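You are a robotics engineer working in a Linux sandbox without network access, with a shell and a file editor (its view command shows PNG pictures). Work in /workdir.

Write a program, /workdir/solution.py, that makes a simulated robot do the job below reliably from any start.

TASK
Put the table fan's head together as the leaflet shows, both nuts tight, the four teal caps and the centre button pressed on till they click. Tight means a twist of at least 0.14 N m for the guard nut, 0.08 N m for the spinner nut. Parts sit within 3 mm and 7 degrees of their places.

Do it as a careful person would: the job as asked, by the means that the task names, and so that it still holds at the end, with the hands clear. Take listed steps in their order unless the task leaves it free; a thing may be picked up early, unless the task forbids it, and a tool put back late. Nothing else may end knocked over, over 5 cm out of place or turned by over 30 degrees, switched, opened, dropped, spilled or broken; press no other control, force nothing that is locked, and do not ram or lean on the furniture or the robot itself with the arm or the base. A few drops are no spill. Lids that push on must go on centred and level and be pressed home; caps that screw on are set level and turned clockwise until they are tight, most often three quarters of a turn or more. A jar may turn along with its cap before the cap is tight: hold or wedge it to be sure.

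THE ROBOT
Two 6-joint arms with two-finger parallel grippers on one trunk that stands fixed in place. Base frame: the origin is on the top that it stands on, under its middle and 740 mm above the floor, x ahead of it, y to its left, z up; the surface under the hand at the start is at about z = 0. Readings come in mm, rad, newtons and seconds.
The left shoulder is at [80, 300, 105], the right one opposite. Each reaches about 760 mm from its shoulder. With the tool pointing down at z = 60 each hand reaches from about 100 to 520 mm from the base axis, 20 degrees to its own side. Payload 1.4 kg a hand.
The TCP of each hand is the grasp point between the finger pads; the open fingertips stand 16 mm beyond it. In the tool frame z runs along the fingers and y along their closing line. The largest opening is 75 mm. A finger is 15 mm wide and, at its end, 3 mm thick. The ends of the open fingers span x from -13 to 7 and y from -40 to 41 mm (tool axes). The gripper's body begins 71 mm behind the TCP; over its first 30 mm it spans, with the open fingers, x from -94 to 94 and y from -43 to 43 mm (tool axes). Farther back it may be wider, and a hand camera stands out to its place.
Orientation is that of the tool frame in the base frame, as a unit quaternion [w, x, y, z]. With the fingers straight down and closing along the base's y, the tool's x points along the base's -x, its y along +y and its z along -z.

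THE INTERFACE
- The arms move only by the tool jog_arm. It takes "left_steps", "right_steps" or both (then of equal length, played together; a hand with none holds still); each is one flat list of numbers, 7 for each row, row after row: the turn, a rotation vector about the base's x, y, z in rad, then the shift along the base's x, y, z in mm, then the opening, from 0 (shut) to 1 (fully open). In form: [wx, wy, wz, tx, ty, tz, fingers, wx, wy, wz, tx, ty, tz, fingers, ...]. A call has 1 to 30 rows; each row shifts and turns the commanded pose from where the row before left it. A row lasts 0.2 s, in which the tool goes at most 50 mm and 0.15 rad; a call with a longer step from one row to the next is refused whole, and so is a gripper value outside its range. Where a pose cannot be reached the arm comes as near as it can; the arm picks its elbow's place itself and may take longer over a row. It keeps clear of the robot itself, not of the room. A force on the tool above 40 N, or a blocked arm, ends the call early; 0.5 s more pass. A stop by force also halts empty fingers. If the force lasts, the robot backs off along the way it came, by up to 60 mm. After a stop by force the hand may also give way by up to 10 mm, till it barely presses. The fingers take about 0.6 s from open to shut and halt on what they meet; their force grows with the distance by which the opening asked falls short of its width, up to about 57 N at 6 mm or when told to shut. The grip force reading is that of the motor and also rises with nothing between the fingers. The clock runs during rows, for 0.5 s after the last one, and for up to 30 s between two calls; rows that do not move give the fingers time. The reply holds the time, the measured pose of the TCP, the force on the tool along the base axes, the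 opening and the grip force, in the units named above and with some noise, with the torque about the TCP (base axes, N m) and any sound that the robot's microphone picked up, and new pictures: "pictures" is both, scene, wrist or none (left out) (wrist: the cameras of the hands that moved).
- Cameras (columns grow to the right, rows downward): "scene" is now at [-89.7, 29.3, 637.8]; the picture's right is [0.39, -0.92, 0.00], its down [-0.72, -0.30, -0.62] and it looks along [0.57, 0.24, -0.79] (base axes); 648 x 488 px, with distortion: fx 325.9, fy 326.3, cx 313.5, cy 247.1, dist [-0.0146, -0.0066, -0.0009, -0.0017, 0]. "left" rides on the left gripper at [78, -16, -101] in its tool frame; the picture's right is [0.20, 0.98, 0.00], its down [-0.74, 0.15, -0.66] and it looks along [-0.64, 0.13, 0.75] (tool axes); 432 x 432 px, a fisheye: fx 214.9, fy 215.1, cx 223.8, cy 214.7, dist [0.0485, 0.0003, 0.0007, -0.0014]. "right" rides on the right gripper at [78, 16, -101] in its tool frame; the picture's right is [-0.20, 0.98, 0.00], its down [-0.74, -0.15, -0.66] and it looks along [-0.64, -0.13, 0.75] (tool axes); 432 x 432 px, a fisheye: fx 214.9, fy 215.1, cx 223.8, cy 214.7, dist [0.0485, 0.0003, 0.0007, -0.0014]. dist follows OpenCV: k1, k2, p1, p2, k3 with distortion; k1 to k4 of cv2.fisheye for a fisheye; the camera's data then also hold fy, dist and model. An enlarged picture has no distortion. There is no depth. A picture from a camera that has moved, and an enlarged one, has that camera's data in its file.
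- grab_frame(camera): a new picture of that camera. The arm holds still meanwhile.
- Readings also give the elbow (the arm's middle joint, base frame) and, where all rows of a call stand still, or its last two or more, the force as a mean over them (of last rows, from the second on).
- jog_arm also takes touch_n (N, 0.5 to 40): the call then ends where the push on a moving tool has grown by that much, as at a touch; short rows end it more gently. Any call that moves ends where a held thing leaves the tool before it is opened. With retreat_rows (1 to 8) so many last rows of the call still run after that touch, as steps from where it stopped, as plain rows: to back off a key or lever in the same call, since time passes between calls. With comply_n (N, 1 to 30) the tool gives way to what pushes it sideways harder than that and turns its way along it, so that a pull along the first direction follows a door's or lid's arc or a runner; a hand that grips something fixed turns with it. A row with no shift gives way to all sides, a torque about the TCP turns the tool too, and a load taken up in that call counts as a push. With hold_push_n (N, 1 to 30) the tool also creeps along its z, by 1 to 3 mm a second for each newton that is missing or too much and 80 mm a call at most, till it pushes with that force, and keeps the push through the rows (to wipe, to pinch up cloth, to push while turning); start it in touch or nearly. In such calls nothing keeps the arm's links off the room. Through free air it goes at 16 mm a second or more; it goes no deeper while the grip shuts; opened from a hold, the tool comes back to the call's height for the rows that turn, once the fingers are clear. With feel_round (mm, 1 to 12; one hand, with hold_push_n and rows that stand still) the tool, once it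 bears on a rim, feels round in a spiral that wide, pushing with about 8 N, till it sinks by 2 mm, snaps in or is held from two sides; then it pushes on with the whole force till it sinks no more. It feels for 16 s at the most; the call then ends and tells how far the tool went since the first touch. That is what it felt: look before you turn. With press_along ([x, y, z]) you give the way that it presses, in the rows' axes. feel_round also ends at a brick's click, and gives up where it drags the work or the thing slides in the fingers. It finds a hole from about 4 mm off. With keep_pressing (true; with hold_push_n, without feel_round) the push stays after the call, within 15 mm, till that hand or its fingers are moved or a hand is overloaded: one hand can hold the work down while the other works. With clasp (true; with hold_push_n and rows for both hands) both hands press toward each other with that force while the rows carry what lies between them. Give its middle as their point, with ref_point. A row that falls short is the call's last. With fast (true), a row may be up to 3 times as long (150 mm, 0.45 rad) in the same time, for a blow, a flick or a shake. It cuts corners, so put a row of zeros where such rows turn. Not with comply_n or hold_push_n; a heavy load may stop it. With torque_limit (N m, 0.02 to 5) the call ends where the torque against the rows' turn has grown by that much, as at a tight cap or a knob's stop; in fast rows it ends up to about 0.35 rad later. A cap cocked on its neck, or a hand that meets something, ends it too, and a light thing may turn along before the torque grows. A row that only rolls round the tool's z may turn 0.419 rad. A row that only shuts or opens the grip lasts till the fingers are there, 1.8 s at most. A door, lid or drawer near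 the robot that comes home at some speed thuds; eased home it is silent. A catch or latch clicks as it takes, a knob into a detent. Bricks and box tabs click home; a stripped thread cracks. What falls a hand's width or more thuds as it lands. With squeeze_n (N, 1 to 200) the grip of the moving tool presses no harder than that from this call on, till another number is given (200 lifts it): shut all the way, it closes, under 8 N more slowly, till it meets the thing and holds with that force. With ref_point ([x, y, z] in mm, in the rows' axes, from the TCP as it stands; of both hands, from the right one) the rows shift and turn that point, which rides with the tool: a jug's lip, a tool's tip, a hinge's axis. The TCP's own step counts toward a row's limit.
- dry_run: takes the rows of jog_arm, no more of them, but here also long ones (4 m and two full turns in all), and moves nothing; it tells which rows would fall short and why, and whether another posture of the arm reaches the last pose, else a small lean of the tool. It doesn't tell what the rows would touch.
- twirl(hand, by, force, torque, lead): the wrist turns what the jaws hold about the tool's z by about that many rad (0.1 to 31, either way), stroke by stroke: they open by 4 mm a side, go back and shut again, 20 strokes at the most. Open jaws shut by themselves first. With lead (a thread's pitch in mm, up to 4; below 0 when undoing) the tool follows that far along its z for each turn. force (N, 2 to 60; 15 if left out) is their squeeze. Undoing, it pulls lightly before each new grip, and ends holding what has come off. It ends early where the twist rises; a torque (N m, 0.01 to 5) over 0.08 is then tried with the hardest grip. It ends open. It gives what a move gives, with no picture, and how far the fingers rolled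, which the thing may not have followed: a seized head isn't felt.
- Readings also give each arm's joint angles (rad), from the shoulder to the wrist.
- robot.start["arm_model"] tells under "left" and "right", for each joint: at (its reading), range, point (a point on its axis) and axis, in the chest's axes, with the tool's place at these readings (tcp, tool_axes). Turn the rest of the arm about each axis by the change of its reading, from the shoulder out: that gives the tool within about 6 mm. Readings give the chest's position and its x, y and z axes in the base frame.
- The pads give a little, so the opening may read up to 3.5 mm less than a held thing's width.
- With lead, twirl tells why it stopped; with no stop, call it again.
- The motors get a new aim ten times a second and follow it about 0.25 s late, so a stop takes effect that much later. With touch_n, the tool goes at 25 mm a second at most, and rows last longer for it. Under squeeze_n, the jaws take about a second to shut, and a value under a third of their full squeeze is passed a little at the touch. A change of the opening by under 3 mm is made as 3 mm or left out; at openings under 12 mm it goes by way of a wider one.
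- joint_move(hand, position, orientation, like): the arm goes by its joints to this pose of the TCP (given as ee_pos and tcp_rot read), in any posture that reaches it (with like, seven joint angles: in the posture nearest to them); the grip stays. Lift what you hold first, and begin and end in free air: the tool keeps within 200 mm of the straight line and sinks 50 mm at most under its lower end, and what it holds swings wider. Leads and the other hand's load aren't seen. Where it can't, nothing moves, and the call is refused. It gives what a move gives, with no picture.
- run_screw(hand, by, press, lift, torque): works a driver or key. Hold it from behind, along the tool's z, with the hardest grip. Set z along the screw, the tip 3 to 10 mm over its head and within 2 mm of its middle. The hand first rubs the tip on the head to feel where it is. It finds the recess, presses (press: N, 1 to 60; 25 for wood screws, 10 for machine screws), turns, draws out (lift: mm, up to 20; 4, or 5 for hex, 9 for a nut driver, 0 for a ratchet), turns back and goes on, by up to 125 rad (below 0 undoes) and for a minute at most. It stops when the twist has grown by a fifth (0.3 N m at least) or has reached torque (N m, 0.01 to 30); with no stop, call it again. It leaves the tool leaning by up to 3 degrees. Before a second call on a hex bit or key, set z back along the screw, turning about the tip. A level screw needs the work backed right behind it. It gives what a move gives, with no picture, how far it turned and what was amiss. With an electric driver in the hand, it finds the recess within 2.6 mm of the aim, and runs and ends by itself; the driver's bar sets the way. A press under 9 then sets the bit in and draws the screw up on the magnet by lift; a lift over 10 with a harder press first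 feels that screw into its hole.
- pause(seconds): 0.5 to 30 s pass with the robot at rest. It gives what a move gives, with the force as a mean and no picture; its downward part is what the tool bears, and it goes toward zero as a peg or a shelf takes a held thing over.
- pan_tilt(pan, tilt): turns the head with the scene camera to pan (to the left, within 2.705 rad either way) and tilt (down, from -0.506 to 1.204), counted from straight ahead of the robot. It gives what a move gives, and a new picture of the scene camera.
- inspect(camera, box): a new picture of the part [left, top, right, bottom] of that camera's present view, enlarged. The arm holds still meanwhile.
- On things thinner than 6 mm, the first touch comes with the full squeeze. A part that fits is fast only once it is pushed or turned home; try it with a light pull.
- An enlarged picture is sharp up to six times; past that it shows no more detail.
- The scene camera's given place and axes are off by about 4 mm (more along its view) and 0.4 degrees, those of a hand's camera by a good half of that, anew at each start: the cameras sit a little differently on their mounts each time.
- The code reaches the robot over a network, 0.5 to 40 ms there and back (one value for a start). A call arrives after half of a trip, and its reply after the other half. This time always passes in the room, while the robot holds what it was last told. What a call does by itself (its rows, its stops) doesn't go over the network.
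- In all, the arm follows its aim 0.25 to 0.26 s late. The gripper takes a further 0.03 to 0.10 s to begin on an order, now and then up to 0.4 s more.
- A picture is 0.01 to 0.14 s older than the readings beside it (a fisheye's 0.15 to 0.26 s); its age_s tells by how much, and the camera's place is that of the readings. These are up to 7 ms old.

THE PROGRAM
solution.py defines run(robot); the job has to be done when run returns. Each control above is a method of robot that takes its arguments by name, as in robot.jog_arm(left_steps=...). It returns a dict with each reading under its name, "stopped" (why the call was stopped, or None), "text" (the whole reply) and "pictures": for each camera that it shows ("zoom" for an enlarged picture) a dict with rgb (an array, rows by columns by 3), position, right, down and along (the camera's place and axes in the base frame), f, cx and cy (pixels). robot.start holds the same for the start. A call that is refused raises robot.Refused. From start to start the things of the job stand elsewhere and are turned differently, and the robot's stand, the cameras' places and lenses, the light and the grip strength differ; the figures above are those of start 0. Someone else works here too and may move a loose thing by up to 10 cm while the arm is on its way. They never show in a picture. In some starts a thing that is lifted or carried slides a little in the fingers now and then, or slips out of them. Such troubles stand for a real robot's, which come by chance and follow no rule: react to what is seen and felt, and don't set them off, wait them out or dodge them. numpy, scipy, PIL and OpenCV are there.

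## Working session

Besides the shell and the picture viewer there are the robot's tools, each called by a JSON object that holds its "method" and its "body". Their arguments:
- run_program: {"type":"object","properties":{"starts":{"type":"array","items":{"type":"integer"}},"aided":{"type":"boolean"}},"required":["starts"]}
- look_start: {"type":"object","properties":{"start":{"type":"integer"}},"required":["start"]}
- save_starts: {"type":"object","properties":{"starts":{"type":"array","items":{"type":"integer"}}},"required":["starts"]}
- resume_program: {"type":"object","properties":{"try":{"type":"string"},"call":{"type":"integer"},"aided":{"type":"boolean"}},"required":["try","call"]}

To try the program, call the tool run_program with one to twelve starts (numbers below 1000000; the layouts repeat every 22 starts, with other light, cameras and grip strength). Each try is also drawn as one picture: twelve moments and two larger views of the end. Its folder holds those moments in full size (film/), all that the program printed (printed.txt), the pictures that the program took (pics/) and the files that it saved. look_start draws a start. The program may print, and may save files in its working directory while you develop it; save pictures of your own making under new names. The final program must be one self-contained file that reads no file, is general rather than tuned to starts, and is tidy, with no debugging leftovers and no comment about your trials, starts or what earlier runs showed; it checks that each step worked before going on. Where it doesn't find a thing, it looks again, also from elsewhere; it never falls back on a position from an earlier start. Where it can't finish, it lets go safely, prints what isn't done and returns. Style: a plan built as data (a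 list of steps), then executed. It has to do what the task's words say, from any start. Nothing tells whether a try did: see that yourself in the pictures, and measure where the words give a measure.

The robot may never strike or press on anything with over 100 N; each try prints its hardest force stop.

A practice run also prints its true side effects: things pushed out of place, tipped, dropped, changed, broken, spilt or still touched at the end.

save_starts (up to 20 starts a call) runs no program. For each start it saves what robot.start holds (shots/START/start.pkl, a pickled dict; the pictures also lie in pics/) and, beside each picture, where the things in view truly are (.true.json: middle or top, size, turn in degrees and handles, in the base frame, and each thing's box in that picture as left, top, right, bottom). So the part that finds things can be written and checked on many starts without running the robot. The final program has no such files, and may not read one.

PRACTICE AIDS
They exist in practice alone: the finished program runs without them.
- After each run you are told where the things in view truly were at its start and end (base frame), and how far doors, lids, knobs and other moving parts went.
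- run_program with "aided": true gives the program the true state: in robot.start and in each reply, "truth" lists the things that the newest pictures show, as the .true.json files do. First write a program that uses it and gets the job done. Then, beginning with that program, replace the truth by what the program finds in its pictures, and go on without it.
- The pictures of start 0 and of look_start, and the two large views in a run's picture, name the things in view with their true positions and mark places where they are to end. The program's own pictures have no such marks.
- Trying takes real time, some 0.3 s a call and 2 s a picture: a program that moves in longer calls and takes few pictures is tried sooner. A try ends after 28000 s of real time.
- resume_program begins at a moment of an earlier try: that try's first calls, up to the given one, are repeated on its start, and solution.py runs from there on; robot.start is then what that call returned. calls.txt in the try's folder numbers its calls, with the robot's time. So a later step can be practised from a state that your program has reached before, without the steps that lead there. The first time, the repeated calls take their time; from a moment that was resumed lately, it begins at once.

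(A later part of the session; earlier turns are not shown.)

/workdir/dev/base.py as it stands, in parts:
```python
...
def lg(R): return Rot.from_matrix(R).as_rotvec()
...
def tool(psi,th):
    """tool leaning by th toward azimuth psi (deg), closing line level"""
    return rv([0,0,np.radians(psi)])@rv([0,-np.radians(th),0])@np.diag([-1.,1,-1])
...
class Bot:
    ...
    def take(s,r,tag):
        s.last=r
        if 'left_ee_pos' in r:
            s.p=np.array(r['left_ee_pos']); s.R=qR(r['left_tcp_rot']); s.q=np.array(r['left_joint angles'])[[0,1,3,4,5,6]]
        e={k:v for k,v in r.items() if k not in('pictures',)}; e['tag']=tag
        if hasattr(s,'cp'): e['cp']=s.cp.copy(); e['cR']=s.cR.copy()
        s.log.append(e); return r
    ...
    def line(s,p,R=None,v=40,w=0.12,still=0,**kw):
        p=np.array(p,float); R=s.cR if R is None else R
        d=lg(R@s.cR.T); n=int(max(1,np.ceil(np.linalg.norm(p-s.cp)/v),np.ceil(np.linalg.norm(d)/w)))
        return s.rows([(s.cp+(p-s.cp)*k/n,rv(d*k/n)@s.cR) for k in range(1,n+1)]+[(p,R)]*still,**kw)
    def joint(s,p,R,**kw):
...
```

```bash
cd /workdir; python - <<'E'
import pickle,numpy as np
np.set_printoptions(formatter={'float':lambda v:f'{v:5.2f}'},linewidth=200)
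rec=pickle.load(open('runs/009_start18/rec.pkl','rb')); q00=rec[0][1]
for tag,q,qr,qj,dp,F,M in rec: print(tag,np.degrees(q-q00),np.degrees(qr-q),dp,np.array(F))
E
```

```text
rest [ 0.00  0.00  0.00  0.00  0.00  0.00] [-0.17  0.08 -0.45  0.03 -0.02 -0.08] [ 1.81  0.69  1.90] [ 0.50  0.20 -0.20]
rest [ 0.00  0.00  0.00  0.00  0.00  0.00] [-0.17  0.08 -0.45  0.03 -0.02 -0.08] [ 1.81  0.69  1.90] [ 0.70  0.20  0.00]
rest [ 0.00  0.00  0.00  0.00  0.00  0.00] [-0.17  0.08 -0.45  0.03 -0.02 -0.08] [ 1.81  0.69  1.90] [ 1.30  0.80 -0.10]
rest [ 0.00  0.00  0.00  0.00  0.00  0.00] [-0.17  0.08 -0.45  0.03 -0.02 -0.08] [ 1.81  0.69  1.90] [ 0.60  1.00  0.10]
ramp [ 0.05  0.05  0.05  0.15  0.15  0.15] [-0.22  0.19 -0.29 -0.13 -0.23 -0.19] [ 1.99  0.49  0.39] [ 0.60 -1.60  0.60]
ramp [ 0.10  0.10  0.10  0.30  0.30  0.30] [-0.32  0.15 -0.03 -0.04  0.03 -0.11] [ 1.48  2.38 -0.92] [-2.60  0.30 -1.10]
ramp [ 0.15  0.15  0.15  0.45  0.45  0.45] [-0.35  0.06  0.27 -0.30 -0.26 -0.20] [ 1.27  1.87 -1.54] [-1.90  1.00 -0.70]
ramp [ 0.20  0.20  0.20  0.60  0.60  0.60] [-0.24 -0.13  0.51 -0.60 -0.36 -0.32] [ 1.07  0.75 -1.06] [ 0.50  0.70  0.20]
ramp [ 0.25  0.25  0.25  0.75  0.75  0.75] [-0.10  0.13 -0.27  0.24 -0.01 -0.13] [ 0.36  0.84  0.22] [-0.30 -0.40 -1.30]
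ramp [ 0.30  0.30  0.30  0.90  0.90  0.90] [-0.14 -0.22  0.59 -0.52 -0.16 -0.27] [ 0.36  0.82 -0.92] [ 0.10 -0.20  1.20]
ramp [ 0.35  0.35  0.35  1.05  1.05  1.05] [-0.00 -0.17  0.03  0.16  0.10 -0.08] [-0.65  0.71  0.95] [ 0.80 -0.40  0.80]
ramp [ 0.40  0.40  0.40  1.20  1.20  1.20] [-0.07 -0.17  0.13 -0.20 -0.03 -0.13] [ 0.45  0.39  0.81] [ 0.80  0.10 -0.60]
ramp [ 0.35  0.35  0.35  1.05  1.05  1.05] [-0.03 -0.10  0.13 -0.02  0.11  0.01] [-0.15  0.71  0.05] [-1.00  1.10  0.50]
ramp [ 0.30  0.30  0.30  0.90  0.90  0.90] [-0.01 -0.02 -0.26  0.44  0.27  0.12] [-0.54  1.12  1.08] [-0.40 -0.20  0.50]
ramp [ 0.25  0.25  0.25  0.75  0.75  0.75] [ 0.01  0.12 -0.27  0.23 -0.04  0.10] [-0.04 -0.26  0.32] [-0.30  0.50  0.50]
ramp [ 0.20  0.20  0.20  0.60  0.60  0.60] [ 0.05  0.13 -0.43  0.52  0.13  0.24] [-0.63  0.05  0.74] [-1.00  0.70  0.30]
ramp [ 0.15  0.15  0.15  0.45  0.45  0.45] [ 0.03 -0.01  0.40 -0.43  0.14 -0.04] [ 0.47 -0.03 -1.64] [ 0.60 -0.30  0.80]
ramp [ 0.10  0.10  0.10  0.30  0.30  0.30] [ 0.09  0.02  0.35 -0.26  0.29  0.01] [-0.02  0.08 -1.82] [-0.80 -0.20 -0.60]
ramp [ 0.05  0.05  0.05  0.15  0.15  0.15] [ 0.07 -0.01  0.09 -0.02  0.28  0.33] [-0.21  0.09 -0.41] [ 0.30 -0.90  0.10]
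ramp [ 0.00  0.00  0.00  0.00  0.00 -0.00] [-0.02  0.14 -0.10  0.09 -0.03  0.09] [ 0.11 -0.01 -0.60] [-0.50 -0.40  0.20]
ramp [-0.05 -0.05 -0.05 -0.15 -0.15 -0.15] [ 0.07  0.21 -0.10  0.28  0.25  0.25] [-0.58  0.20 -1.50] [ 0.20  0.50 -0.90]
ramp [-0.10 -0.10 -0.10 -0.30 -0.30 -0.30] [ 0.07  0.17  0.15 -0.18  0.11 -0.10] [ 0.34 -0.30 -1.90] [ 0.20 -0.10  0.80]
ramp [-0.15 -0.15 -0.15 -0.45 -0.45 -0.45] [ 0.16  0.22 -0.03  0.20  0.42  0.17] [-0.55 -0.00 -1.91] [ 0.20  0.20 -0.80]
ramp [-0.20 -0.20 -0.20 -0.60 -0.60 -0.60] [ 0.09  0.17  0.15 -0.05  0.30  0.02] [-0.03  0.10 -2.12] [ 3.00 -1.60  1.00]
ramp [-0.25 -0.25 -0.25 -0.75 -0.75 -0.75] [ 0.16  0.16  0.18 -0.23  0.13  0.02] [ 0.09 -1.11 -1.93] [ 2.60 -1.40  1.10]
ramp [-0.30 -0.30 -0.30 -0.90 -0.90 -0.90] [ 0.13  0.26 -0.13  0.23  0.24  0.10] [-0.39 -0.31 -1.66] [-0.20  0.10 -1.10]
ramp [-0.35 -0.35 -0.35 -1.05 -1.05 -1.05] [ 0.10  0.30 -0.74  0.64  0.22  0.32] [-0.16 -0.42  0.92] [ 1.20 -0.40  1.20]
ramp [-0.40 -0.40 -0.40 -1.20 -1.20 -1.20] [ 0.11  0.36 -0.58  0.66  0.08 -0.11] [-0.64 -0.33 -0.51] [ 0.00 -1.00 -0.10]
ramp [-0.35 -0.35 -0.35 -1.05 -1.05 -1.05] [ 0.01  0.28 -0.37  0.28 -0.09 -0.30] [ 0.24 -0.22 -0.48] [ 0.40  0.20 -0.20]
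ramp [-0.30 -0.30 -0.30 -0.90 -0.90 -0.90] [ 0.14  0.10  0.07 -0.10  0.04  0.03] [-0.19 -1.11 -1.06] [ 2.40 -0.90  0.50]
ramp [-0.25 -0.25 -0.25 -0.75 -0.75 -0.75] [ 0.01 -0.09  0.60 -0.45 -0.09 -0.21] [-0.21 -0.11 -2.13] [ 1.70 -0.30  0.80]
ramp [-0.20 -0.20 -0.20 -0.60 -0.60 -0.60] [-0.06 -0.16  0.69 -0.47 -0.16  0.12] [-0.43  0.10 -2.02] [-1.50  1.20 -0.90]
ramp [-0.15 -0.15 -0.15 -0.45 -0.45 -0.45] [ 0.07 -0.07  0.15 -0.07  0.12  0.16] [-0.35 -0.20 -0.21] [-1.80  0.20 -0.90]
ramp [-0.10 -0.10 -0.10 -0.30 -0.30 -0.30] [-0.00 -0.12  0.04 -0.19 -0.05 -0.03] [ 0.44 -0.30  1.00] [-0.40  0.00  0.00]
ramp [-0.05 -0.05 -0.05 -0.15 -0.15 -0.15] [ 0.09 -0.14  0.52 -0.31  0.20 -0.21] [-0.48  0.20 -1.40] [-1.80  0.30 -1.00]
ramp [ 0.00  0.00  0.00  0.00  0.00 -0.00] [-0.06 -0.21  0.49 -0.49  0.02  0.04] [ 0.41  0.39 -0.50] [-0.10  0.30  0.40]
step [ 0.50  0.50  0.50  1.50  1.50  1.50] [-0.15 -0.26  0.26 -0.45 -0.15 -0.44] [ 1.15  0.74  1.11] [-1.50  0.70 -1.20]
rest [ 0.50  0.50  0.50  1.50  1.50  1.50] [-0.16 -0.26  0.24 -0.43 -0.12 -0.33] [ 1.15  0.74  1.21] [ 0.20 -0.40 -0.10]
step [ 0.00  0.00  0.00  0.00  0.00  0.00] [ 0.27  0.16  0.58 -0.15  0.43  0.05] [-1.39 -0.51 -4.30] [-2.60  1.20 -1.40]
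rest [ 0.00  0.00  0.00  0.00  0.00  0.00] [ 0.10  0.12  0.40 -0.07  0.29  0.04] [-0.79  0.29 -3.10] [-0.90 -0.70 -1.70]
step [-0.50 -0.50 -0.50 -1.50 -1.50 -1.50] [ 0.11  0.02  0.31 -0.23  0.22 -0.01] [-0.08 -0.26 -1.58] [ 2.30 -1.00  0.30]
rest [-0.50 -0.50 -0.50 -1.50 -1.50 -1.50] [ 0.13  0.18  0.12 -0.10  0.21  0.01] [ 0.02 -0.56 -1.98] [ 0.60  0.10 -0.20]
step [ 0.00  0.00  0.00  0.00  0.00  0.00] [-0.03 -0.33  0.13 -0.41 -0.05 -0.08] [ 0.91 -0.21  2.40] [ 0.10 -0.20 -0.40]
rest [ 0.00  0.00  0.00  0.00  0.00  0.00] [-0.10 -0.38  0.27 -0.51 -0.20 -0.11] [ 0.91 -0.01  2.20] [ 0.70 -0.30  0.00]
step [ 0.20  0.20  0.20  0.60  0.60  0.60] [-0.02 -0.44  0.37 -0.62 -0.17 -0.18] [ 0.77 -0.55  2.14] [ 1.50  0.20  1.10]
rest [ 0.20  0.20  0.20  0.60  0.60  0.60] [-0.06 -0.46  0.54 -0.65 -0.21 -0.21] [ 0.47 -0.15  1.44] [-0.30  0.40 -0.30]
step [ 0.00  0.00  0.00  0.00  0.00  0.00] [ 0.06 -0.26  0.64 -0.15 -0.02  0.16] [-1.79  0.09 -1.40] [-0.30  0.20  0.10]
rest [ 0.00  0.00  0.00  0.00  0.00  0.00] [ 0.06 -0.26  0.64 -0.15 -0.02  0.16] [-1.79  0.09 -1.40] [-0.40  0.10 -0.50]
step [-0.20 -0.20 -0.20 -0.60 -0.60 -0.60] [ 0.12  0.05  0.03 -0.02  0.53  0.22] [ 0.17  0.30 -0.52] [ 1.10  0.10  1.10]
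rest [-0.20 -0.20 -0.20 -0.60 -0.60 -0.60] [ 0.17  0.04  0.08 -0.07  0.55  0.26] [ 0.07 -0.00 -0.72] [-0.90 -0.70  0.10]
step [ 0.00  0.00  0.00  0.00  0.00  0.00] [ 0.08 -0.05  0.29 -0.34  0.06  0.16] [ 0.11 -0.71 -0.80] [ 0.50 -0.60  1.00]
rest [ 0.00  0.00  0.00  0.00  0.00  0.00] [-0.02 -0.07  0.39 -0.42  0.01  0.08] [ 0.41 -0.01 -1.10] [-0.50 -0.30  0.50]
rand [ 0.02 -0.02  0.10  0.05 -0.24  0.16] [ 0.03 -0.03  0.53 -0.60  0.24 -0.13] [ 0.87  0.18 -1.94] [ 0.00  0.00 -0.10]
rand [ 0.21  0.12 -0.01 -0.52 -0.52  0.18] [ 0.02 -0.25  0.65 -0.18  0.30  0.07] [-1.15  1.22 -1.56] [-1.30  1.60 -2.10]
rand [-0.13  0.09 -0.20 -0.85 -0.77  0.04] [ 0.27 -0.49  1.15 -0.77  0.29  0.03] [-1.49 -0.90 -1.69] [-2.30  0.70 -0.80]
rand [-0.07  0.25 -0.22 -0.24 -1.07  0.20] [ 0.03 -0.53  0.64 -0.50 -0.01 -0.01] [-0.61 -0.04  1.22] [ 1.10 -0.40  0.40]
rand [ 0.06  0.26 -0.33 -0.65 -1.27  0.30] [-0.12 -0.37  0.64 -0.49  0.18  0.00] [ 0.27  1.51 -0.03] [ 1.20 -1.00  1.50]
rand [-0.09  0.23 -0.35 -0.41 -1.18  0.46] [ 0.17 -0.39  1.22 -1.02  0.08 -0.13] [-0.56 -0.95 -2.46] [-0.60 -0.10 -0.20]
rand [-0.19  0.21 -0.23  0.26 -1.74  1.14] [ 0.17 -0.26  0.31 -0.25  0.35 -0.31] [-0.27 -0.05  0.58] [ 1.60 -0.90  0.60]
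rand [ 0.02  0.33 -0.19  0.12 -1.09  2.02] [-0.01 -0.49  0.56 -0.33 -0.16 -0.25] [-0.92  0.18  1.16] [ 0.20 -0.40  0.20]
rand [ 0.29  0.52 -0.14 -0.42 -1.09  2.31] [-0.12 -0.02 -0.29  0.31 -0.02 -0.19] [ 0.09  1.11  1.34] [-0.50  0.80  0.70]
rand [ 0.09  0.58 -0.08 -0.11 -1.62  2.02] [-0.10 -0.06  0.03 -0.36 -0.03  0.10] [ 1.47  0.08  0.78] [ 1.10  0.10 -0.40]
rand [ 0.03  0.41  0.19 -0.33 -1.47  1.90] [-0.07  0.08 -0.15 -0.18 -0.19  0.18] [ 1.11 -0.62  0.50] [ 0.30 -0.70  0.20]
rand [ 0.26  0.61  0.28 -1.32 -1.45  2.21] [ 0.01 -0.04 -0.33  0.39  0.21 -0.08] [-0.22  0.78  1.68] [-1.50  0.00 -0.30]
rand [ 0.41  0.51  0.55 -1.92 -1.75  2.63] [ 0.04 -0.03 -0.20  0.26  0.36 -0.27] [ 0.01  0.97  1.00] [ 0.90  0.50 -0.10]
rand [ 0.42  0.81  0.58 -2.20 -1.92  2.14] [ 0.11 -0.19  0.47 -0.25  0.23  0.00] [-0.70  0.07 -0.86] [-2.50  1.90 -1.10]
rand [ 0.23  0.91  0.67 -1.62 -2.26  2.90] [ 0.04 -0.21  0.34 -0.41  0.04 -0.25] [ 0.29 -0.19  0.28] [ 1.90 -0.20  0.70]
rand [ 0.19  1.14  0.60 -1.95 -2.14  3.36] [ 0.06 -0.03 -0.21  0.36  0.10 -0.30] [-0.74  0.32  0.90] [-1.30  1.70 -1.50]
rand [ 0.21  1.06  0.40 -2.58 -1.92  3.81] [ 0.20  0.14 -0.00  0.18  0.08 -0.30] [-1.04 -0.81 -1.40] [-0.90  0.90 -0.40]
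rand [ 0.19  0.89  0.53 -3.16 -2.24  4.09] [ 0.06  0.21  0.01  0.26  0.26  0.01] [-0.73  0.55 -2.17] [-1.30  0.00 -1.80]
rand [-0.15  0.95  0.45 -3.11 -2.27  4.18] [ 0.10  0.27 -0.26  0.20  0.18  0.01] [ 0.12 -0.42 -0.95] [ 1.80 -0.50  1.20]
rand [-0.05  0.84  0.66 -2.78 -1.89  4.70] [ 0.06  0.18  0.09 -0.21  0.06 -0.27] [ 0.56 -0.38 -1.68] [ 1.00  0.30  0.20]
```

```bash
cd /workdir; python - <<'E'
import pickle,numpy as np
np.set_printoptions(formatter={'float':lambda v:f'{v:5.2f}'},linewidth=200)
rec=pickle.load(open('runs/009_start18/rec.pkl','rb')); q00=rec[0][1]; print(np.degrees(q00))
for tag,q,qr,qj,dp,F,M in rec[3:52]: print(tag,np.degrees(q-q00)[[0,3]],np.degrees(qj-q00),np.degrees(qj-qr),dp)
E
head -12 runs/009_start18/calls.txt; python - <<'E'
import pickle
log=pickle.load(open('/workdir/runs/007_start18/log.pkl','rb')); print(log[3]['text'])
E
```

```text
[23.83 27.24 65.01 57.75 89.91 -0.14]
rest [ 0.00  0.00] [-0.23  0.15 -0.61  0.23 -0.13 -0.14] [-0.06  0.07 -0.16  0.20 -0.11 -0.06] [ 1.81  0.69  1.90]
ramp [ 0.05  0.15] [-0.11  0.15 -0.09 -0.17 -0.13 -0.14] [ 0.05 -0.08  0.15 -0.19 -0.05 -0.10] [ 1.99  0.49  0.39]
ramp [ 0.10  0.30] [-0.23  0.27  0.08  0.23  0.27  0.14] [-0.01  0.02  0.01 -0.03 -0.06 -0.05] [ 1.48  2.38 -0.92]
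ramp [ 0.15  0.45] [-0.23  0.27  0.36  0.17  0.21  0.26] [-0.03  0.06 -0.05  0.02  0.02  0.01] [ 1.27  1.87 -1.54]
ramp [ 0.20  0.60] [-0.06  0.15  0.59  0.17  0.21  0.26] [-0.02  0.08 -0.12  0.18 -0.03 -0.02] [ 1.07  0.75 -1.06]
ramp [ 0.25  0.75] [ 0.17  0.27  0.19  0.86  0.79  0.66] [ 0.03 -0.11  0.21 -0.13  0.05  0.04] [ 0.36  0.84  0.22]
ramp [ 0.30  0.90] [ 0.17  0.15  0.71  0.57  0.67  0.66] [ 0.01  0.07 -0.18  0.19 -0.07  0.03] [ 0.36  0.82 -0.92]
ramp [ 0.35  1.05] [ 0.34  0.27  0.19  1.32  1.07  1.06] [-0.00  0.08 -0.18  0.11 -0.07  0.09] [-0.65  0.71  0.95]
ramp [ 0.40  1.20] [ 0.29  0.38  0.36  1.15  1.07  1.06] [-0.05  0.15 -0.17  0.15 -0.10 -0.01] [ 0.45  0.39  0.81]
ramp [ 0.35  1.05] [ 0.29  0.38  0.31  1.15  1.07  1.06] [-0.03  0.13 -0.17  0.12 -0.09  0.00] [-0.15  0.71  0.05]
ramp [ 0.30  0.90] [ 0.29  0.38 -0.09  1.43  1.07  1.06] [ 0.00  0.10 -0.13  0.10 -0.10  0.04] [-0.54  1.12  1.08]
ramp [ 0.25  0.75] [ 0.29  0.38  0.08  0.98  0.67  0.83] [ 0.03  0.01  0.10 -0.00 -0.04 -0.02] [-0.04 -0.26  0.32]
ramp [ 0.20  0.60] [ 0.29  0.38 -0.32  1.15  0.67  0.72] [ 0.04  0.05 -0.09  0.03 -0.06 -0.12] [-0.63  0.05  0.74]
ramp [ 0.15  0.45] [ 0.17  0.15  0.59  0.06  0.67  0.43] [-0.01  0.01  0.05  0.04  0.09  0.02] [ 0.47 -0.03 -1.64]
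ramp [ 0.10  0.30] [ 0.29  0.15  0.36  0.17  0.67  0.43] [ 0.09  0.03 -0.09  0.13  0.09  0.13] [-0.02  0.08 -1.82]
ramp [ 0.05  0.15] [ 0.06  0.15 -0.04  0.23  0.39  0.43] [-0.06  0.11 -0.18  0.10 -0.05 -0.05] [-0.21  0.09 -0.41]
ramp [ 0.00  0.00] [-0.06  0.15 -0.09  0.06 -0.02  0.03] [-0.03  0.02  0.01 -0.03  0.02 -0.06] [ 0.11 -0.01 -0.60]
ramp [-0.05 -0.15] [-0.06  0.15 -0.09  0.06 -0.02  0.03] [-0.08 -0.01  0.06 -0.07 -0.11 -0.07] [-0.58  0.20 -1.50]
ramp [-0.10 -0.30] [-0.06  0.04  0.08 -0.57 -0.02 -0.37] [-0.02 -0.03  0.03 -0.09  0.17  0.02] [ 0.34 -0.30 -1.90]
ramp [-0.15 -0.45] [-0.06  0.04 -0.21 -0.23 -0.02 -0.37] [-0.07 -0.04 -0.03  0.02  0.01 -0.09] [-0.55 -0.00 -1.91]
ramp [-0.20 -0.60] [-0.11 -0.02 -0.09 -0.63 -0.19 -0.43] [-0.01  0.01 -0.04  0.02  0.11  0.15] [-0.03  0.10 -2.12]
ramp [-0.25 -0.75] [-0.06 -0.14 -0.04 -1.03 -0.53 -0.77] [ 0.03 -0.04  0.04 -0.05  0.08 -0.05] [ 0.09 -1.11 -1.93]
ramp [-0.30 -0.90] [-0.11 -0.14 -0.32 -0.74 -0.59 -0.77] [ 0.06 -0.10  0.11 -0.07  0.07  0.03] [-0.39 -0.31 -1.66]
ramp [-0.35 -1.05] [-0.23 -0.02 -1.01 -0.46 -0.70 -0.83] [ 0.02  0.03  0.08 -0.04  0.12 -0.10] [-0.16 -0.42  0.92]
ramp [-0.40 -1.20] [-0.34 -0.02 -0.90 -0.63 -1.10 -1.23] [-0.05  0.02  0.09 -0.09  0.01  0.08] [-0.64 -0.33 -0.51]
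ramp [-0.35 -1.05] [-0.34 -0.14 -0.72 -0.86 -1.10 -1.23] [-0.00 -0.06 -0.01 -0.09  0.04  0.12] [ 0.24 -0.22 -0.48]
ramp [-0.30 -0.90] [-0.11 -0.14 -0.21 -0.97 -0.82 -0.83] [ 0.04  0.06  0.02  0.02  0.04  0.04] [-0.19 -1.11 -1.06]
ramp [-0.25 -0.75] [-0.23 -0.36  0.36 -1.26 -0.93 -0.94] [ 0.01 -0.03  0.01 -0.06 -0.09  0.01] [-0.21 -0.11 -2.13]
ramp [-0.20 -0.60] [-0.34 -0.36  0.48 -1.03 -0.82 -0.54] [-0.09 -0.00 -0.01  0.04 -0.06 -0.06] [-0.43  0.10 -2.02]
ramp [-0.15 -0.45] [-0.11 -0.14 -0.09 -0.46 -0.30 -0.37] [-0.03  0.08 -0.09  0.06  0.03 -0.08] [-0.35 -0.20 -0.21]
ramp [-0.10 -0.30] [-0.11 -0.25 -0.09 -0.46 -0.42 -0.37] [-0.01 -0.03 -0.04  0.04 -0.07 -0.04] [ 0.44 -0.30  1.00]
ramp [-0.05 -0.15] [-0.06 -0.25  0.48 -0.46 -0.02 -0.37] [-0.10 -0.06  0.01  0.00 -0.07 -0.01] [-0.48  0.20 -1.40]
ramp [ 0.00  0.00] [-0.06 -0.25  0.48 -0.57  0.10  0.03] [ 0.01 -0.04 -0.01 -0.08  0.08 -0.01] [ 0.41  0.39 -0.50]
step [ 0.50  1.50] [ 0.34  0.15  0.88  0.98  1.36  1.12] [-0.00 -0.09  0.12 -0.08  0.01  0.05] [ 1.15  0.74  1.11]
rest [ 0.50  1.50] [ 0.34  0.15  0.88  0.98  1.36  1.12] [ 0.00 -0.09  0.14 -0.10 -0.02 -0.05] [ 1.15  0.74  1.21]
step [ 0.00  0.00] [ 0.17  0.15  0.59 -0.17  0.27 -0.03] [-0.10 -0.00  0.02 -0.02 -0.15 -0.08] [-1.39 -0.51 -4.30]
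rest [ 0.00  0.00] [ 0.06  0.15  0.36 -0.17  0.27 -0.03] [-0.05  0.03 -0.03 -0.10 -0.01 -0.07] [-0.79  0.29 -3.10]
step [-0.50 -1.50] [-0.46 -0.36 -0.44 -1.55 -1.33 -1.57] [-0.07  0.12 -0.24  0.19 -0.05 -0.06] [-0.08 -0.26 -1.58]
rest [-0.50 -1.50] [-0.34 -0.36 -0.44 -1.55 -1.22 -1.46] [ 0.02 -0.04 -0.06  0.06  0.07  0.03] [ 0.02 -0.56 -1.98]
step [ 0.00  0.00] [-0.06 -0.36  0.19 -0.46 -0.02 -0.03] [-0.02 -0.04  0.06 -0.05  0.04  0.05] [ 0.91 -0.21  2.40]
rest [ 0.00  0.00] [-0.11 -0.36  0.19 -0.46 -0.13 -0.03] [-0.01  0.02 -0.08  0.06  0.07  0.09] [ 0.91 -0.01  2.20]
step [ 0.20  0.60] [ 0.17 -0.25  0.71 -0.06  0.39  0.43] [-0.01 -0.01  0.14 -0.04 -0.05  0.01] [ 0.77 -0.55  2.14]
rest [ 0.20  0.60] [ 0.17 -0.25  0.77 -0.17  0.39  0.43] [ 0.04  0.01  0.02 -0.12 -0.00  0.04] [ 0.47 -0.15  1.44]
step [ 0.00  0.00] [ 0.06 -0.25  0.71 -0.23 -0.13  0.14] [ 0.00  0.01  0.07 -0.08 -0.11 -0.02] [-1.79  0.09 -1.40]
rest [ 0.00  0.00] [ 0.06 -0.25  0.71 -0.23 -0.02  0.14] [ 0.00  0.01  0.07 -0.08  0.00 -0.02] [-1.79  0.09 -1.40]
step [-0.20 -0.60] [-0.11 -0.14 -0.32 -0.57 -0.19 -0.43] [-0.04  0.02 -0.15  0.05 -0.11 -0.05] [ 0.17  0.30 -0.52]
rest [-0.20 -0.60] [-0.06 -0.02 -0.32 -0.46 -0.19 -0.37] [-0.02  0.14 -0.20  0.21 -0.14 -0.03] [ 0.07 -0.00 -0.72]
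step [ 0.00  0.00] [ 0.06 -0.02  0.31 -0.34  0.10  0.14] [-0.02  0.03  0.01 -0.00  0.04 -0.02] [ 0.11 -0.71 -0.80]
rest [ 0.00  0.00] [-0.06 -0.02  0.31 -0.34 -0.02  0.03] [-0.03  0.05 -0.08  0.07 -0.03 -0.05] [ 0.41 -0.01 -1.10]
1 1.6 s jog_arm
2 2.9 s jog_arm
3 3.8 s jog_arm
4 5.1 s jog_arm
5 6.4 s jog_arm
6 7.8 s jog_arm
7 9.1 s jog_arm
8 9.8 s jog_arm
9 10.7 s jog_arm
10 11.4 s jog_arm
11 12.2 s jog_arm
12 12.9 s jog_arm
taken
```

```bash
cd /workdir; cat > dev/e4.py <<'E'
def run(robot):
    b=Bot(robot); rng=np.random.default_rng(0); rec=[]
    b.joint([400,220,170],tool(-15,30)); b.joint([490,110,160],tool(-24,30)); b.line(b.cp,still=1); P=b.cp.copy()
    def note(tag): rec.append((tag,b.cp-P,b.p-b.cp,np.degrees(lg(b.R@b.cR.T)),np.degrees(b.q),b.last['left_force']))
    for k in range(10): b.line(b.cp+[0,0,0.01*(-1)**k]); note('tiny')
    for k in range(12): b.line(b.cp+[0,0,0.3]); note('up')
    for k in range(12): b.line(b.cp+[0,0,-0.3]); note('down')
    for k in range(4): b.line(b.cp+[0,0,0.3*(-1)**k],v=0.011); note('slow')
    for k in range(8): b.line(b.cp+[0,0,6*(-1)**k],v=0.4); note('slow6')
    for k in range(8): b.line(b.cp+[0,0,6*(-1)**k]); note('fast6')
    for k in range(3): b.take(robot.pause(seconds=2),'p'); note('pause')
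    for k in range(8): b.line(b.cp+[0,0,6*(-1)**k],touch_n=20); note('touch6')
    for k in range(8): b.line(b.cp+[6*(-1)**k,0,0],v=1); note('x6')
    for k in range(8): b.line(b.cp+[0,6*(-1)**k,0],v=1); note('y6')
    pickle.dump(rec,open('rec.pkl','wb'))
E
cat dev/base.py dev/e4.py > solution.py
```

```text
(no output)
```

{"method": "run_program", "body": {"starts": [18]}}

```text
start 18: the program ran to its end; ended at 128 s after 84 calls; force stops 0; side effects: none; picture: runs/010_start18/film.png
truly, at the start (base frame, mm): rear guard middle [676.0, 76.0, 35.0], turned -177.0 degrees; shaft spacer middle [535.0, 260.0, 24.0], turned -180.0 degrees; fan propeller middle [693.0, 269.0, 21.0], turned -89.0 degrees; front guard middle [181.0, 108.0, 32.0], turned 170.0 degrees; guard nut middle [490.0, 205.0, 17.0], turned 180.0 degrees; spinner nut middle [367.0, 167.0, 20.0], turned 132.0 degrees; guard cap middle [366.0, 267.0, 18.0], turned 90.0 degrees; guard cap middle [381.0, 214.0, 18.0], turned 148.0 degrees; guard cap middle [327.0, 218.0, 18.0], turned 170.0 degrees; guard cap middle [369.0, 99.0, 18.0], turned -123.0 degrees; centre button middle [234.0, 277.0, 18.0], turned 89.0 degrees; fan head leaflet middle [515.0, -165.0, 133.0], turned 176.0 degrees; fan job board middle [510.0, 145.0, 21.0], turned -180.0 degrees; fan housing middle [510.0, 100.0, 69.0], turned -180.0 degrees
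truly, at the end (base frame, mm): rear guard middle [676.0, 76.0, 35.0], turned -177.0 degrees; shaft spacer middle [535.0, 260.0, 24.0], turned -180.0 degrees; fan propeller middle [693.0, 269.0, 21.0], turned -89.0 degrees; front guard middle [181.0, 108.0, 32.0], turned 170.0 degrees; guard nut middle [490.0, 205.0, 17.0], turned 180.0 degrees; spinner nut middle [367.0, 167.0, 20.0], turned 132.0 degrees; guard cap middle [366.0, 267.0, 18.0], turned 90.0 degrees; guard cap middle [381.0, 214.0, 18.0], turned 148.0 degrees; guard cap middle [327.0, 218.0, 18.0], turned 170.0 degrees; guard cap middle [369.0, 99.0, 18.0], turned -123.0 degrees; centre button middle [234.0, 277.0, 18.0], turned 89.0 degrees; fan housing middle [510.0, 100.0, 69.0], turned -180.0 degrees; fan job board middle [510.0, 145.0, 21.0], turned -180.0 degrees; fan head leaflet middle [515.0, -165.0, 133.0], turned 176.0 degrees
```

```bash
cd /workdir; python - <<'E'
import pickle,numpy as np,glob
np.set_printoptions(formatter={'float':lambda v:f'{v:5.2f}'},linewidth=200)
rec=pickle.load(open(sorted(glob.glob('runs/*/rec.pkl'))[-1],'rb')); q00=rec[0][4]
for tag,c,e,r,q,F in rec: print(tag,c,e,r,(q-q00)[:4])
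E
```

```text
tiny [ 0.00  0.00  0.01] [ 1.60  0.50  2.69] [-0.16 -0.31 -0.16] [ 0.00  0.00  0.00  0.00]
tiny [ 0.00  0.00  0.00] [ 1.60  0.50  2.80] [-0.16 -0.31 -0.16] [ 0.00  0.00  0.00  0.00]
tiny [ 0.00  0.00  0.01] [ 1.60  0.50  2.79] [-0.16 -0.31 -0.16] [ 0.00  0.00  0.00  0.00]
tiny [ 0.00  0.00  0.00] [ 1.60  0.50  2.80] [-0.16 -0.31 -0.16] [ 0.00  0.00  0.00  0.00]
tiny [ 0.00  0.00  0.01] [ 1.60  0.50  2.79] [-0.16 -0.31 -0.16] [ 0.00  0.00  0.00  0.00]
tiny [ 0.00  0.00  0.00] [ 1.60  0.50  2.80] [-0.16 -0.31 -0.16] [ 0.00  0.00  0.00  0.00]
tiny [ 0.00  0.00  0.01] [ 1.60  0.50  2.79] [-0.16 -0.31 -0.16] [ 0.00  0.00  0.00  0.00]
tiny [ 0.00  0.00  0.00] [ 1.60  0.50  2.80] [-0.16 -0.31 -0.16] [ 0.00  0.00  0.00  0.00]
tiny [ 0.00  0.00  0.01] [ 1.60  0.50  2.79] [-0.16 -0.31 -0.16] [ 0.00  0.00  0.00  0.00]
tiny [ 0.00  0.00  0.00] [ 1.60  0.50  2.80] [-0.16 -0.31 -0.16] [ 0.00  0.00  0.00  0.00]
up [ 0.00  0.00  0.30] [ 1.60  0.50  2.50] [-0.16 -0.31 -0.16] [ 0.00  0.00  0.00  0.00]
up [ 0.00  0.00  0.60] [ 1.30  0.20  2.20] [-0.03 -0.23 -0.14] [ 0.00  0.00  0.00  0.00]
up [ 0.00  0.00  0.90] [ 1.30  0.20  1.90] [-0.03 -0.23 -0.14] [ 0.00  0.00  0.00  0.00]
up [ 0.00  0.00  1.20] [ 1.30  0.20  1.60] [-0.03 -0.23 -0.14] [ 0.00  0.00  0.00  0.00]
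up [ 0.00  0.00  1.50] [ 1.20 -0.00  1.30] [-0.03 -0.23 -0.14] [ 0.06  0.00  0.00  0.00]
up [ 0.00  0.00  1.80] [ 1.20 -0.00  1.00] [-0.03 -0.23 -0.14] [ 0.06  0.00  0.00  0.00]
up [ 0.00  0.00  2.10] [ 1.20 -0.00  0.70] [-0.03 -0.23 -0.14] [ 0.06  0.00  0.00  0.00]
up [ 0.00  0.00  2.40] [ 1.20 -0.10  0.40] [-0.03 -0.23 -0.14] [ 0.06  0.00  0.00  0.00]
up [ 0.00  0.00  2.70] [ 0.50  0.20  0.10] [ 0.04 -0.01 -0.26] [ 0.06  0.00 -0.11  0.29]
up [ 0.00  0.00  3.00] [ 0.50  0.20 -0.20] [ 0.04 -0.01 -0.26] [ 0.06  0.00 -0.11  0.29]
up [ 0.00  0.00  3.30] [ 0.50  0.10 -0.40] [ 0.04 -0.01 -0.26] [ 0.06  0.00 -0.11  0.29]
up [ 0.00  0.00  3.60] [ 0.40  0.10 -0.70] [ 0.04 -0.01 -0.26] [ 0.06  0.00 -0.11  0.29]
down [ 0.00  0.00  3.30] [ 0.40  0.10 -0.40] [ 0.04 -0.01 -0.26] [ 0.06  0.00 -0.11  0.29]
down [ 0.00  0.00  3.00] [ 0.40  0.10 -0.10] [ 0.04 -0.01 -0.26] [ 0.06  0.00 -0.11  0.29]
down [ 0.00  0.00  2.70] [ 0.40  0.10  0.20] [ 0.04 -0.01 -0.26] [ 0.06  0.00 -0.11  0.29]
down [ 0.00  0.00  2.40] [ 0.40  0.10  0.50] [ 0.04 -0.01 -0.26] [ 0.06  0.00 -0.11  0.29]
down [ 0.00  0.00  2.10] [ 0.40  1.00 -0.80] [ 0.04  0.13 -0.14] [ 0.00  0.00  0.11  0.17]
down [ 0.00  0.00  1.80] [ 0.10  0.50 -0.30] [ 0.04  0.13 -0.14] [ 0.06  0.00  0.11  0.17]
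down [ 0.00  0.00  1.50] [ 0.10  0.10  0.30] [ 0.04  0.13 -0.14] [ 0.06  0.00  0.11  0.17]
down [ 0.00  0.00  1.20] [ 0.00 -0.00 -1.20] [ 0.15  0.11 -0.11] [ 0.06  0.00  0.40  0.00]
down [ 0.00  0.00  0.90] [ 0.10  0.40 -0.70] [ 0.07  0.12 -0.24] [ 0.06  0.00  0.46  0.00]
down [ 0.00  0.00  0.60] [ 0.50  0.90 -1.00] [ 0.04  0.13 -0.14] [ 0.00 -0.11  0.57 -0.23]
down [ 0.00  0.00  0.30] [ 0.10  0.30 -0.90] [ 0.07  0.12 -0.24] [ 0.06  0.00  0.57 -0.23]
down [ 0.00  0.00  0.00] [ 0.10  0.30 -0.60] [ 0.07  0.12 -0.24] [ 0.06  0.00  0.57 -0.23]
slow [ 0.00  0.00  0.30] [ 0.00  0.30 -0.90] [ 0.07  0.12 -0.24] [ 0.06  0.00  0.69 -0.23]
slow [ 0.00  0.00  0.00] [ 0.00  0.20 -0.60] [ 0.07  0.12 -0.24] [ 0.06  0.00  0.69 -0.23]
slow [ 0.00  0.00  0.30] [-0.10  0.20 -0.90] [ 0.15  0.11 -0.11] [ 0.06  0.00  0.69 -0.23]
slow [ 0.00  0.00  0.00] [-0.10  0.10 -0.60] [ 0.15  0.11 -0.11] [ 0.06  0.00  0.69 -0.23]
slow6 [ 0.00  0.00  6.00] [ 0.70 -0.20  0.90] [-0.03 -0.23 -0.14] [ 0.06  0.11 -1.20  1.09]
slow6 [ 0.00  0.00  0.00] [ 0.10  0.70 -1.40] [ 0.14  0.22 -0.00] [ 0.00  0.11  0.57 -0.23]
slow6 [ 0.00  0.00  6.00] [-0.20  0.10 -2.10] [ 0.15  0.11 -0.11] [ 0.06  0.11 -0.63  0.86]
slow6 [ 0.00  0.00  0.00] [ 0.10 -0.60 -0.70] [ 0.17  0.21 -0.11] [ 0.17  0.11  0.46 -0.11]
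slow6 [ 0.00  0.00  6.00] [ 0.30  0.60 -0.70] [-0.01  0.03 -0.02] [ 0.00  0.11 -0.80  0.86]
slow6 [ 0.00  0.00  0.00] [ 0.60 -0.00 -0.60] [ 0.04  0.13 -0.14] [ 0.06  0.11  0.46 -0.23]
slow6 [ 0.00  0.00  6.00] [-0.20  0.30 -0.10] [-0.01  0.03 -0.02] [ 0.06  0.00 -0.80  0.97]
slow6 [ 0.00  0.00  0.00] [-0.10  0.20 -2.40] [ 0.06  0.24 -0.14] [ 0.06 -0.11  1.09 -0.63]
fast6 [ 0.00  0.00  6.00] [ 0.00  0.40 -1.50] [-0.01  0.03 -0.02] [ 0.06  0.00 -0.52  0.69]
fast6 [ 0.00  0.00  0.00] [-0.40 -0.00 -1.80] [ 0.04  0.13 -0.14] [ 0.06 -0.23  1.20 -0.63]
fast6 [ 0.00  0.00  6.00] [-0.30  0.80 -1.90] [-0.01  0.03 -0.02] [ 0.00 -0.23 -0.23  0.57]
fast6 [ 0.00  0.00  0.00] [ 0.60 -0.00 -1.20] [ 0.04  0.13 -0.14] [ 0.06 -0.23  1.09 -0.63]
fast6 [ 0.00  0.00  6.00] [-0.30  0.30 -0.70] [-0.03 -0.08 -0.01] [ 0.06 -0.11 -0.52  0.69]
fast6 [ 0.00  0.00  0.00] [-0.50 -0.00 -1.40] [ 0.06  0.24 -0.14] [ 0.17 -0.23  1.09 -0.52]
fast6 [ 0.00  0.00  6.00] [-0.50  1.30 -1.80] [ 0.09  0.12  0.11] [ 0.00 -0.11 -0.29  0.69]
fast6 [ 0.00  0.00  0.00] [-0.90 -0.00 -3.40] [ 0.17  0.21 -0.11] [ 0.17 -0.29  1.60 -0.80]
pause [ 0.00  0.00  0.00] [-0.80  0.30 -3.60] [ 0.17  0.36  0.01] [ 0.06 -0.23  1.60 -0.80]
pause [ 0.00  0.00  0.00] [-0.80  0.30 -3.50] [ 0.17  0.36  0.01] [ 0.06 -0.23  1.60 -0.80]
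pause [ 0.00  0.00  0.00] [-0.80  0.30 -3.40] [ 0.17  0.36  0.01] [ 0.06 -0.23  1.60 -0.80]
touch6 [ 0.00  0.00  6.00] [-0.20  0.40 -1.60] [-0.03 -0.08 -0.01] [ 0.06 -0.23 -0.23  0.52]
touch6 [ 0.00  0.00  0.00] [-0.60  0.50 -3.10] [ 0.14  0.22 -0.00] [ 0.06 -0.29  1.49 -0.80]
touch6 [ 0.00  0.00  6.00] [-0.90  0.90 -2.40] [ 0.01  0.13 -0.03] [ 0.06 -0.23  0.00  0.52]
touch6 [ 0.00  0.00  0.00] [-1.20 -0.40 -3.30] [ 0.20  0.32 -0.12] [ 0.17 -0.29  1.60 -0.80]
touch6 [ 0.00  0.00  6.00] [-0.50 -0.00 -1.00] [-0.01 -0.12 -0.15] [ 0.06 -0.29 -0.11  0.52]
touch6 [ 0.00  0.00  0.00] [-0.30  0.70 -1.30] [ 0.14  0.22 -0.00] [ 0.00 -0.29  1.20 -0.63]
touch6 [ 0.00  0.00  6.00] [ 0.30 -0.20  0.70] [-0.09 -0.33 -0.03] [ 0.06 -0.11 -0.69  0.80]
touch6 [ 0.00  0.00  0.00] [ 0.80  0.40  1.00] [-0.03 -0.08 -0.01] [ 0.00 -0.11  0.40 -0.23]
x6 [ 6.00  0.00  0.00] [-1.10 -0.50  2.00] [-0.09 -0.33 -0.03] [-0.11  0.80 -1.03  0.11]
x6 [ 0.00  0.00  0.00] [ 0.70  1.10 -1.80] [ 0.20  0.35 -0.10] [ 0.00  0.17  0.46 -0.11]
x6 [ 6.00  0.00  0.00] [ 0.10 -0.60  1.60] [-0.01 -0.34  0.11] [-0.11  1.09 -1.43  0.17]
x6 [ 0.00  0.00  0.00] [ 0.30  0.60 -1.80] [ 0.20  0.35 -0.10] [ 0.06  0.11  0.69 -0.23]
x6 [ 6.00  0.00  0.00] [-0.50 -0.00  1.20] [-0.09 -0.33 -0.03] [-0.23  0.92 -0.92  0.00]
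x6 [ 0.00  0.00  0.00] [ 1.00  0.30 -2.30] [ 0.17  0.21 -0.11] [ 0.00  0.29  0.46 -0.29]
x6 [ 6.00  0.00  0.00] [-0.70 -0.20  1.10] [-0.09 -0.33 -0.03] [-0.11  0.92 -1.03  0.00]
x6 [ 0.00  0.00  0.00] [ 0.70  0.50 -2.60] [ 0.06  0.24 -0.14] [ 0.00  0.11  0.80 -0.40]
y6 [ 0.00  6.00  0.00] [ 0.70  0.40 -2.60] [ 0.36  0.32  0.18] [-0.63 -0.52  1.66 -0.69]
y6 [ 0.00  0.00  0.00] [-0.50  1.40 -0.80] [ 0.04  0.13 -0.14] [ 0.00 -0.52  1.38 -0.63]
y6 [ 0.00  6.00  0.00] [ 1.00 -0.80 -1.80] [ 0.12  0.11  0.00] [-0.52 -0.52  1.60 -0.80]
y6 [ 0.00  0.00  0.00] [-0.20  1.20 -0.30] [-0.04 -0.11 -0.04] [ 0.00 -0.52  1.26 -0.69]
y6 [ 0.00  6.00  0.00] [-0.20 -0.30 -2.00] [ 0.12  0.11  0.00] [-0.52 -0.80  2.01 -0.80]
y6 [ 0.00  0.00  0.00] [-0.20  1.30  0.80] [-0.09 -0.33 -0.03] [ 0.00 -0.63  1.26 -0.80]
y6 [ 0.00  6.00  0.00] [ 0.20 -1.30 -1.10] [ 0.07  0.01  0.12] [-0.40 -0.69  1.78 -0.92]
y6 [ 0.00  0.00  0.00] [-0.60  1.50 -0.80] [-0.01  0.03 -0.02] [ 0.00 -0.63  1.66 -0.80]
```

```bash
cd /workdir; python - <<'E'
import json,glob
for s in range(20):
    T={}
    for f in glob.glob(f'shots/{s}/pics/*.true.json'):
        for t in json.load(open(f))['things']: T[(t['name'],tuple(t['centre']))]=t
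    def g(n): return ' '.join(f"{t['centre'][0]:.0f},{t['centre'][1]:.0f}"+(f"/{t['yaw']:.0f}" if n in('rear guard','front guard','fan propeller') else '') for (k,c),t in T.items() if k==n)
    print(s,'|'.join(g(n) for n in('rear guard','fan propeller','front guard','guard nut','spinner nut','centre button','guard cap')))
E
```

```text
0 775,83/-180|642,231/180|221,73/77|490,205|357,158|228,245|386,199 357,261 420,123 345,224
1 775,83/180|642,231/180|169,112/-5||305,200|227,258|470,265 414,138 371,122 303,265
2 775,83/180|641,278/159|260,83/180|476,197|403,124|234,271|323,265 473,275 356,242 316,203
3 775,83/-180|705,248/97|260,83/180|490,205|380,224|281,213|410,266 499,266 422,215 448,269
4 775,83/180|701,275/123|192,43/2|490,205|369,193|243,199|382,152 294,192 362,100 415,249
5 712,89/179|695,271/-173|260,83/180|480,187|298,217|184,255|372,121 346,200 340,252 410,120
6 775,83/180|749,266/60|169,121/90|514,201|365,194|230,237|308,152 357,124 297,255 340,265
7 719,65/177|706,267/98|240,100/96|527,200|439,224|238,290|384,165 337,262 369,102 423,128
8 677,70/79|638,264/-109|260,83/-180|490,205|440,175|228,256|294,262 405,250 341,211 377,200
9 775,83/-180|698,261/-177|195,96/-180|490,205|572,271|228,294|332,105 422,265 389,126 425,214
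10 775,83/-180|642,231/180|260,83/180|452,202|411,139|212,230|315,271 462,271 351,269 324,197
11 775,83/180|648,269/-46|192,114/-98|490,205|395,148|246,303|349,181 377,246 411,98 303,246
12 775,83/180|645,258/86|162,99/-176|503,183|321,97|263,300|371,211 345,150 405,101 380,138
13 775,83/-180|690,264/69|206,107/10|490,205|412,105|206,321|346,128 356,231 416,161 424,265
14 775,83/180|642,231/180|289,111/-168|519,205|423,133|161,91|385,253 435,175 305,237 434,224
15 775,83/180|663,278/108|205,77/-176|490,205|376,202||334,205 302,197 322,261 427,270
16 775,83/-180|642,231/180|260,83/-180|490,205|428,155|251,212|404,245 306,254 472,267 323,205
17 775,83/-180|642,231/180|260,83/180|537,187|398,246|192,208|365,123 409,169 346,192 309,239
18 676,76/-177|693,269/-89|181,108/170|490,205|367,167|234,277|366,267 381,214 327,218 369,99
19 775,83/180|651,251/-86|260,83/180|460,219|633,106|239,305|373,148 408,136 374,111 400,184
```

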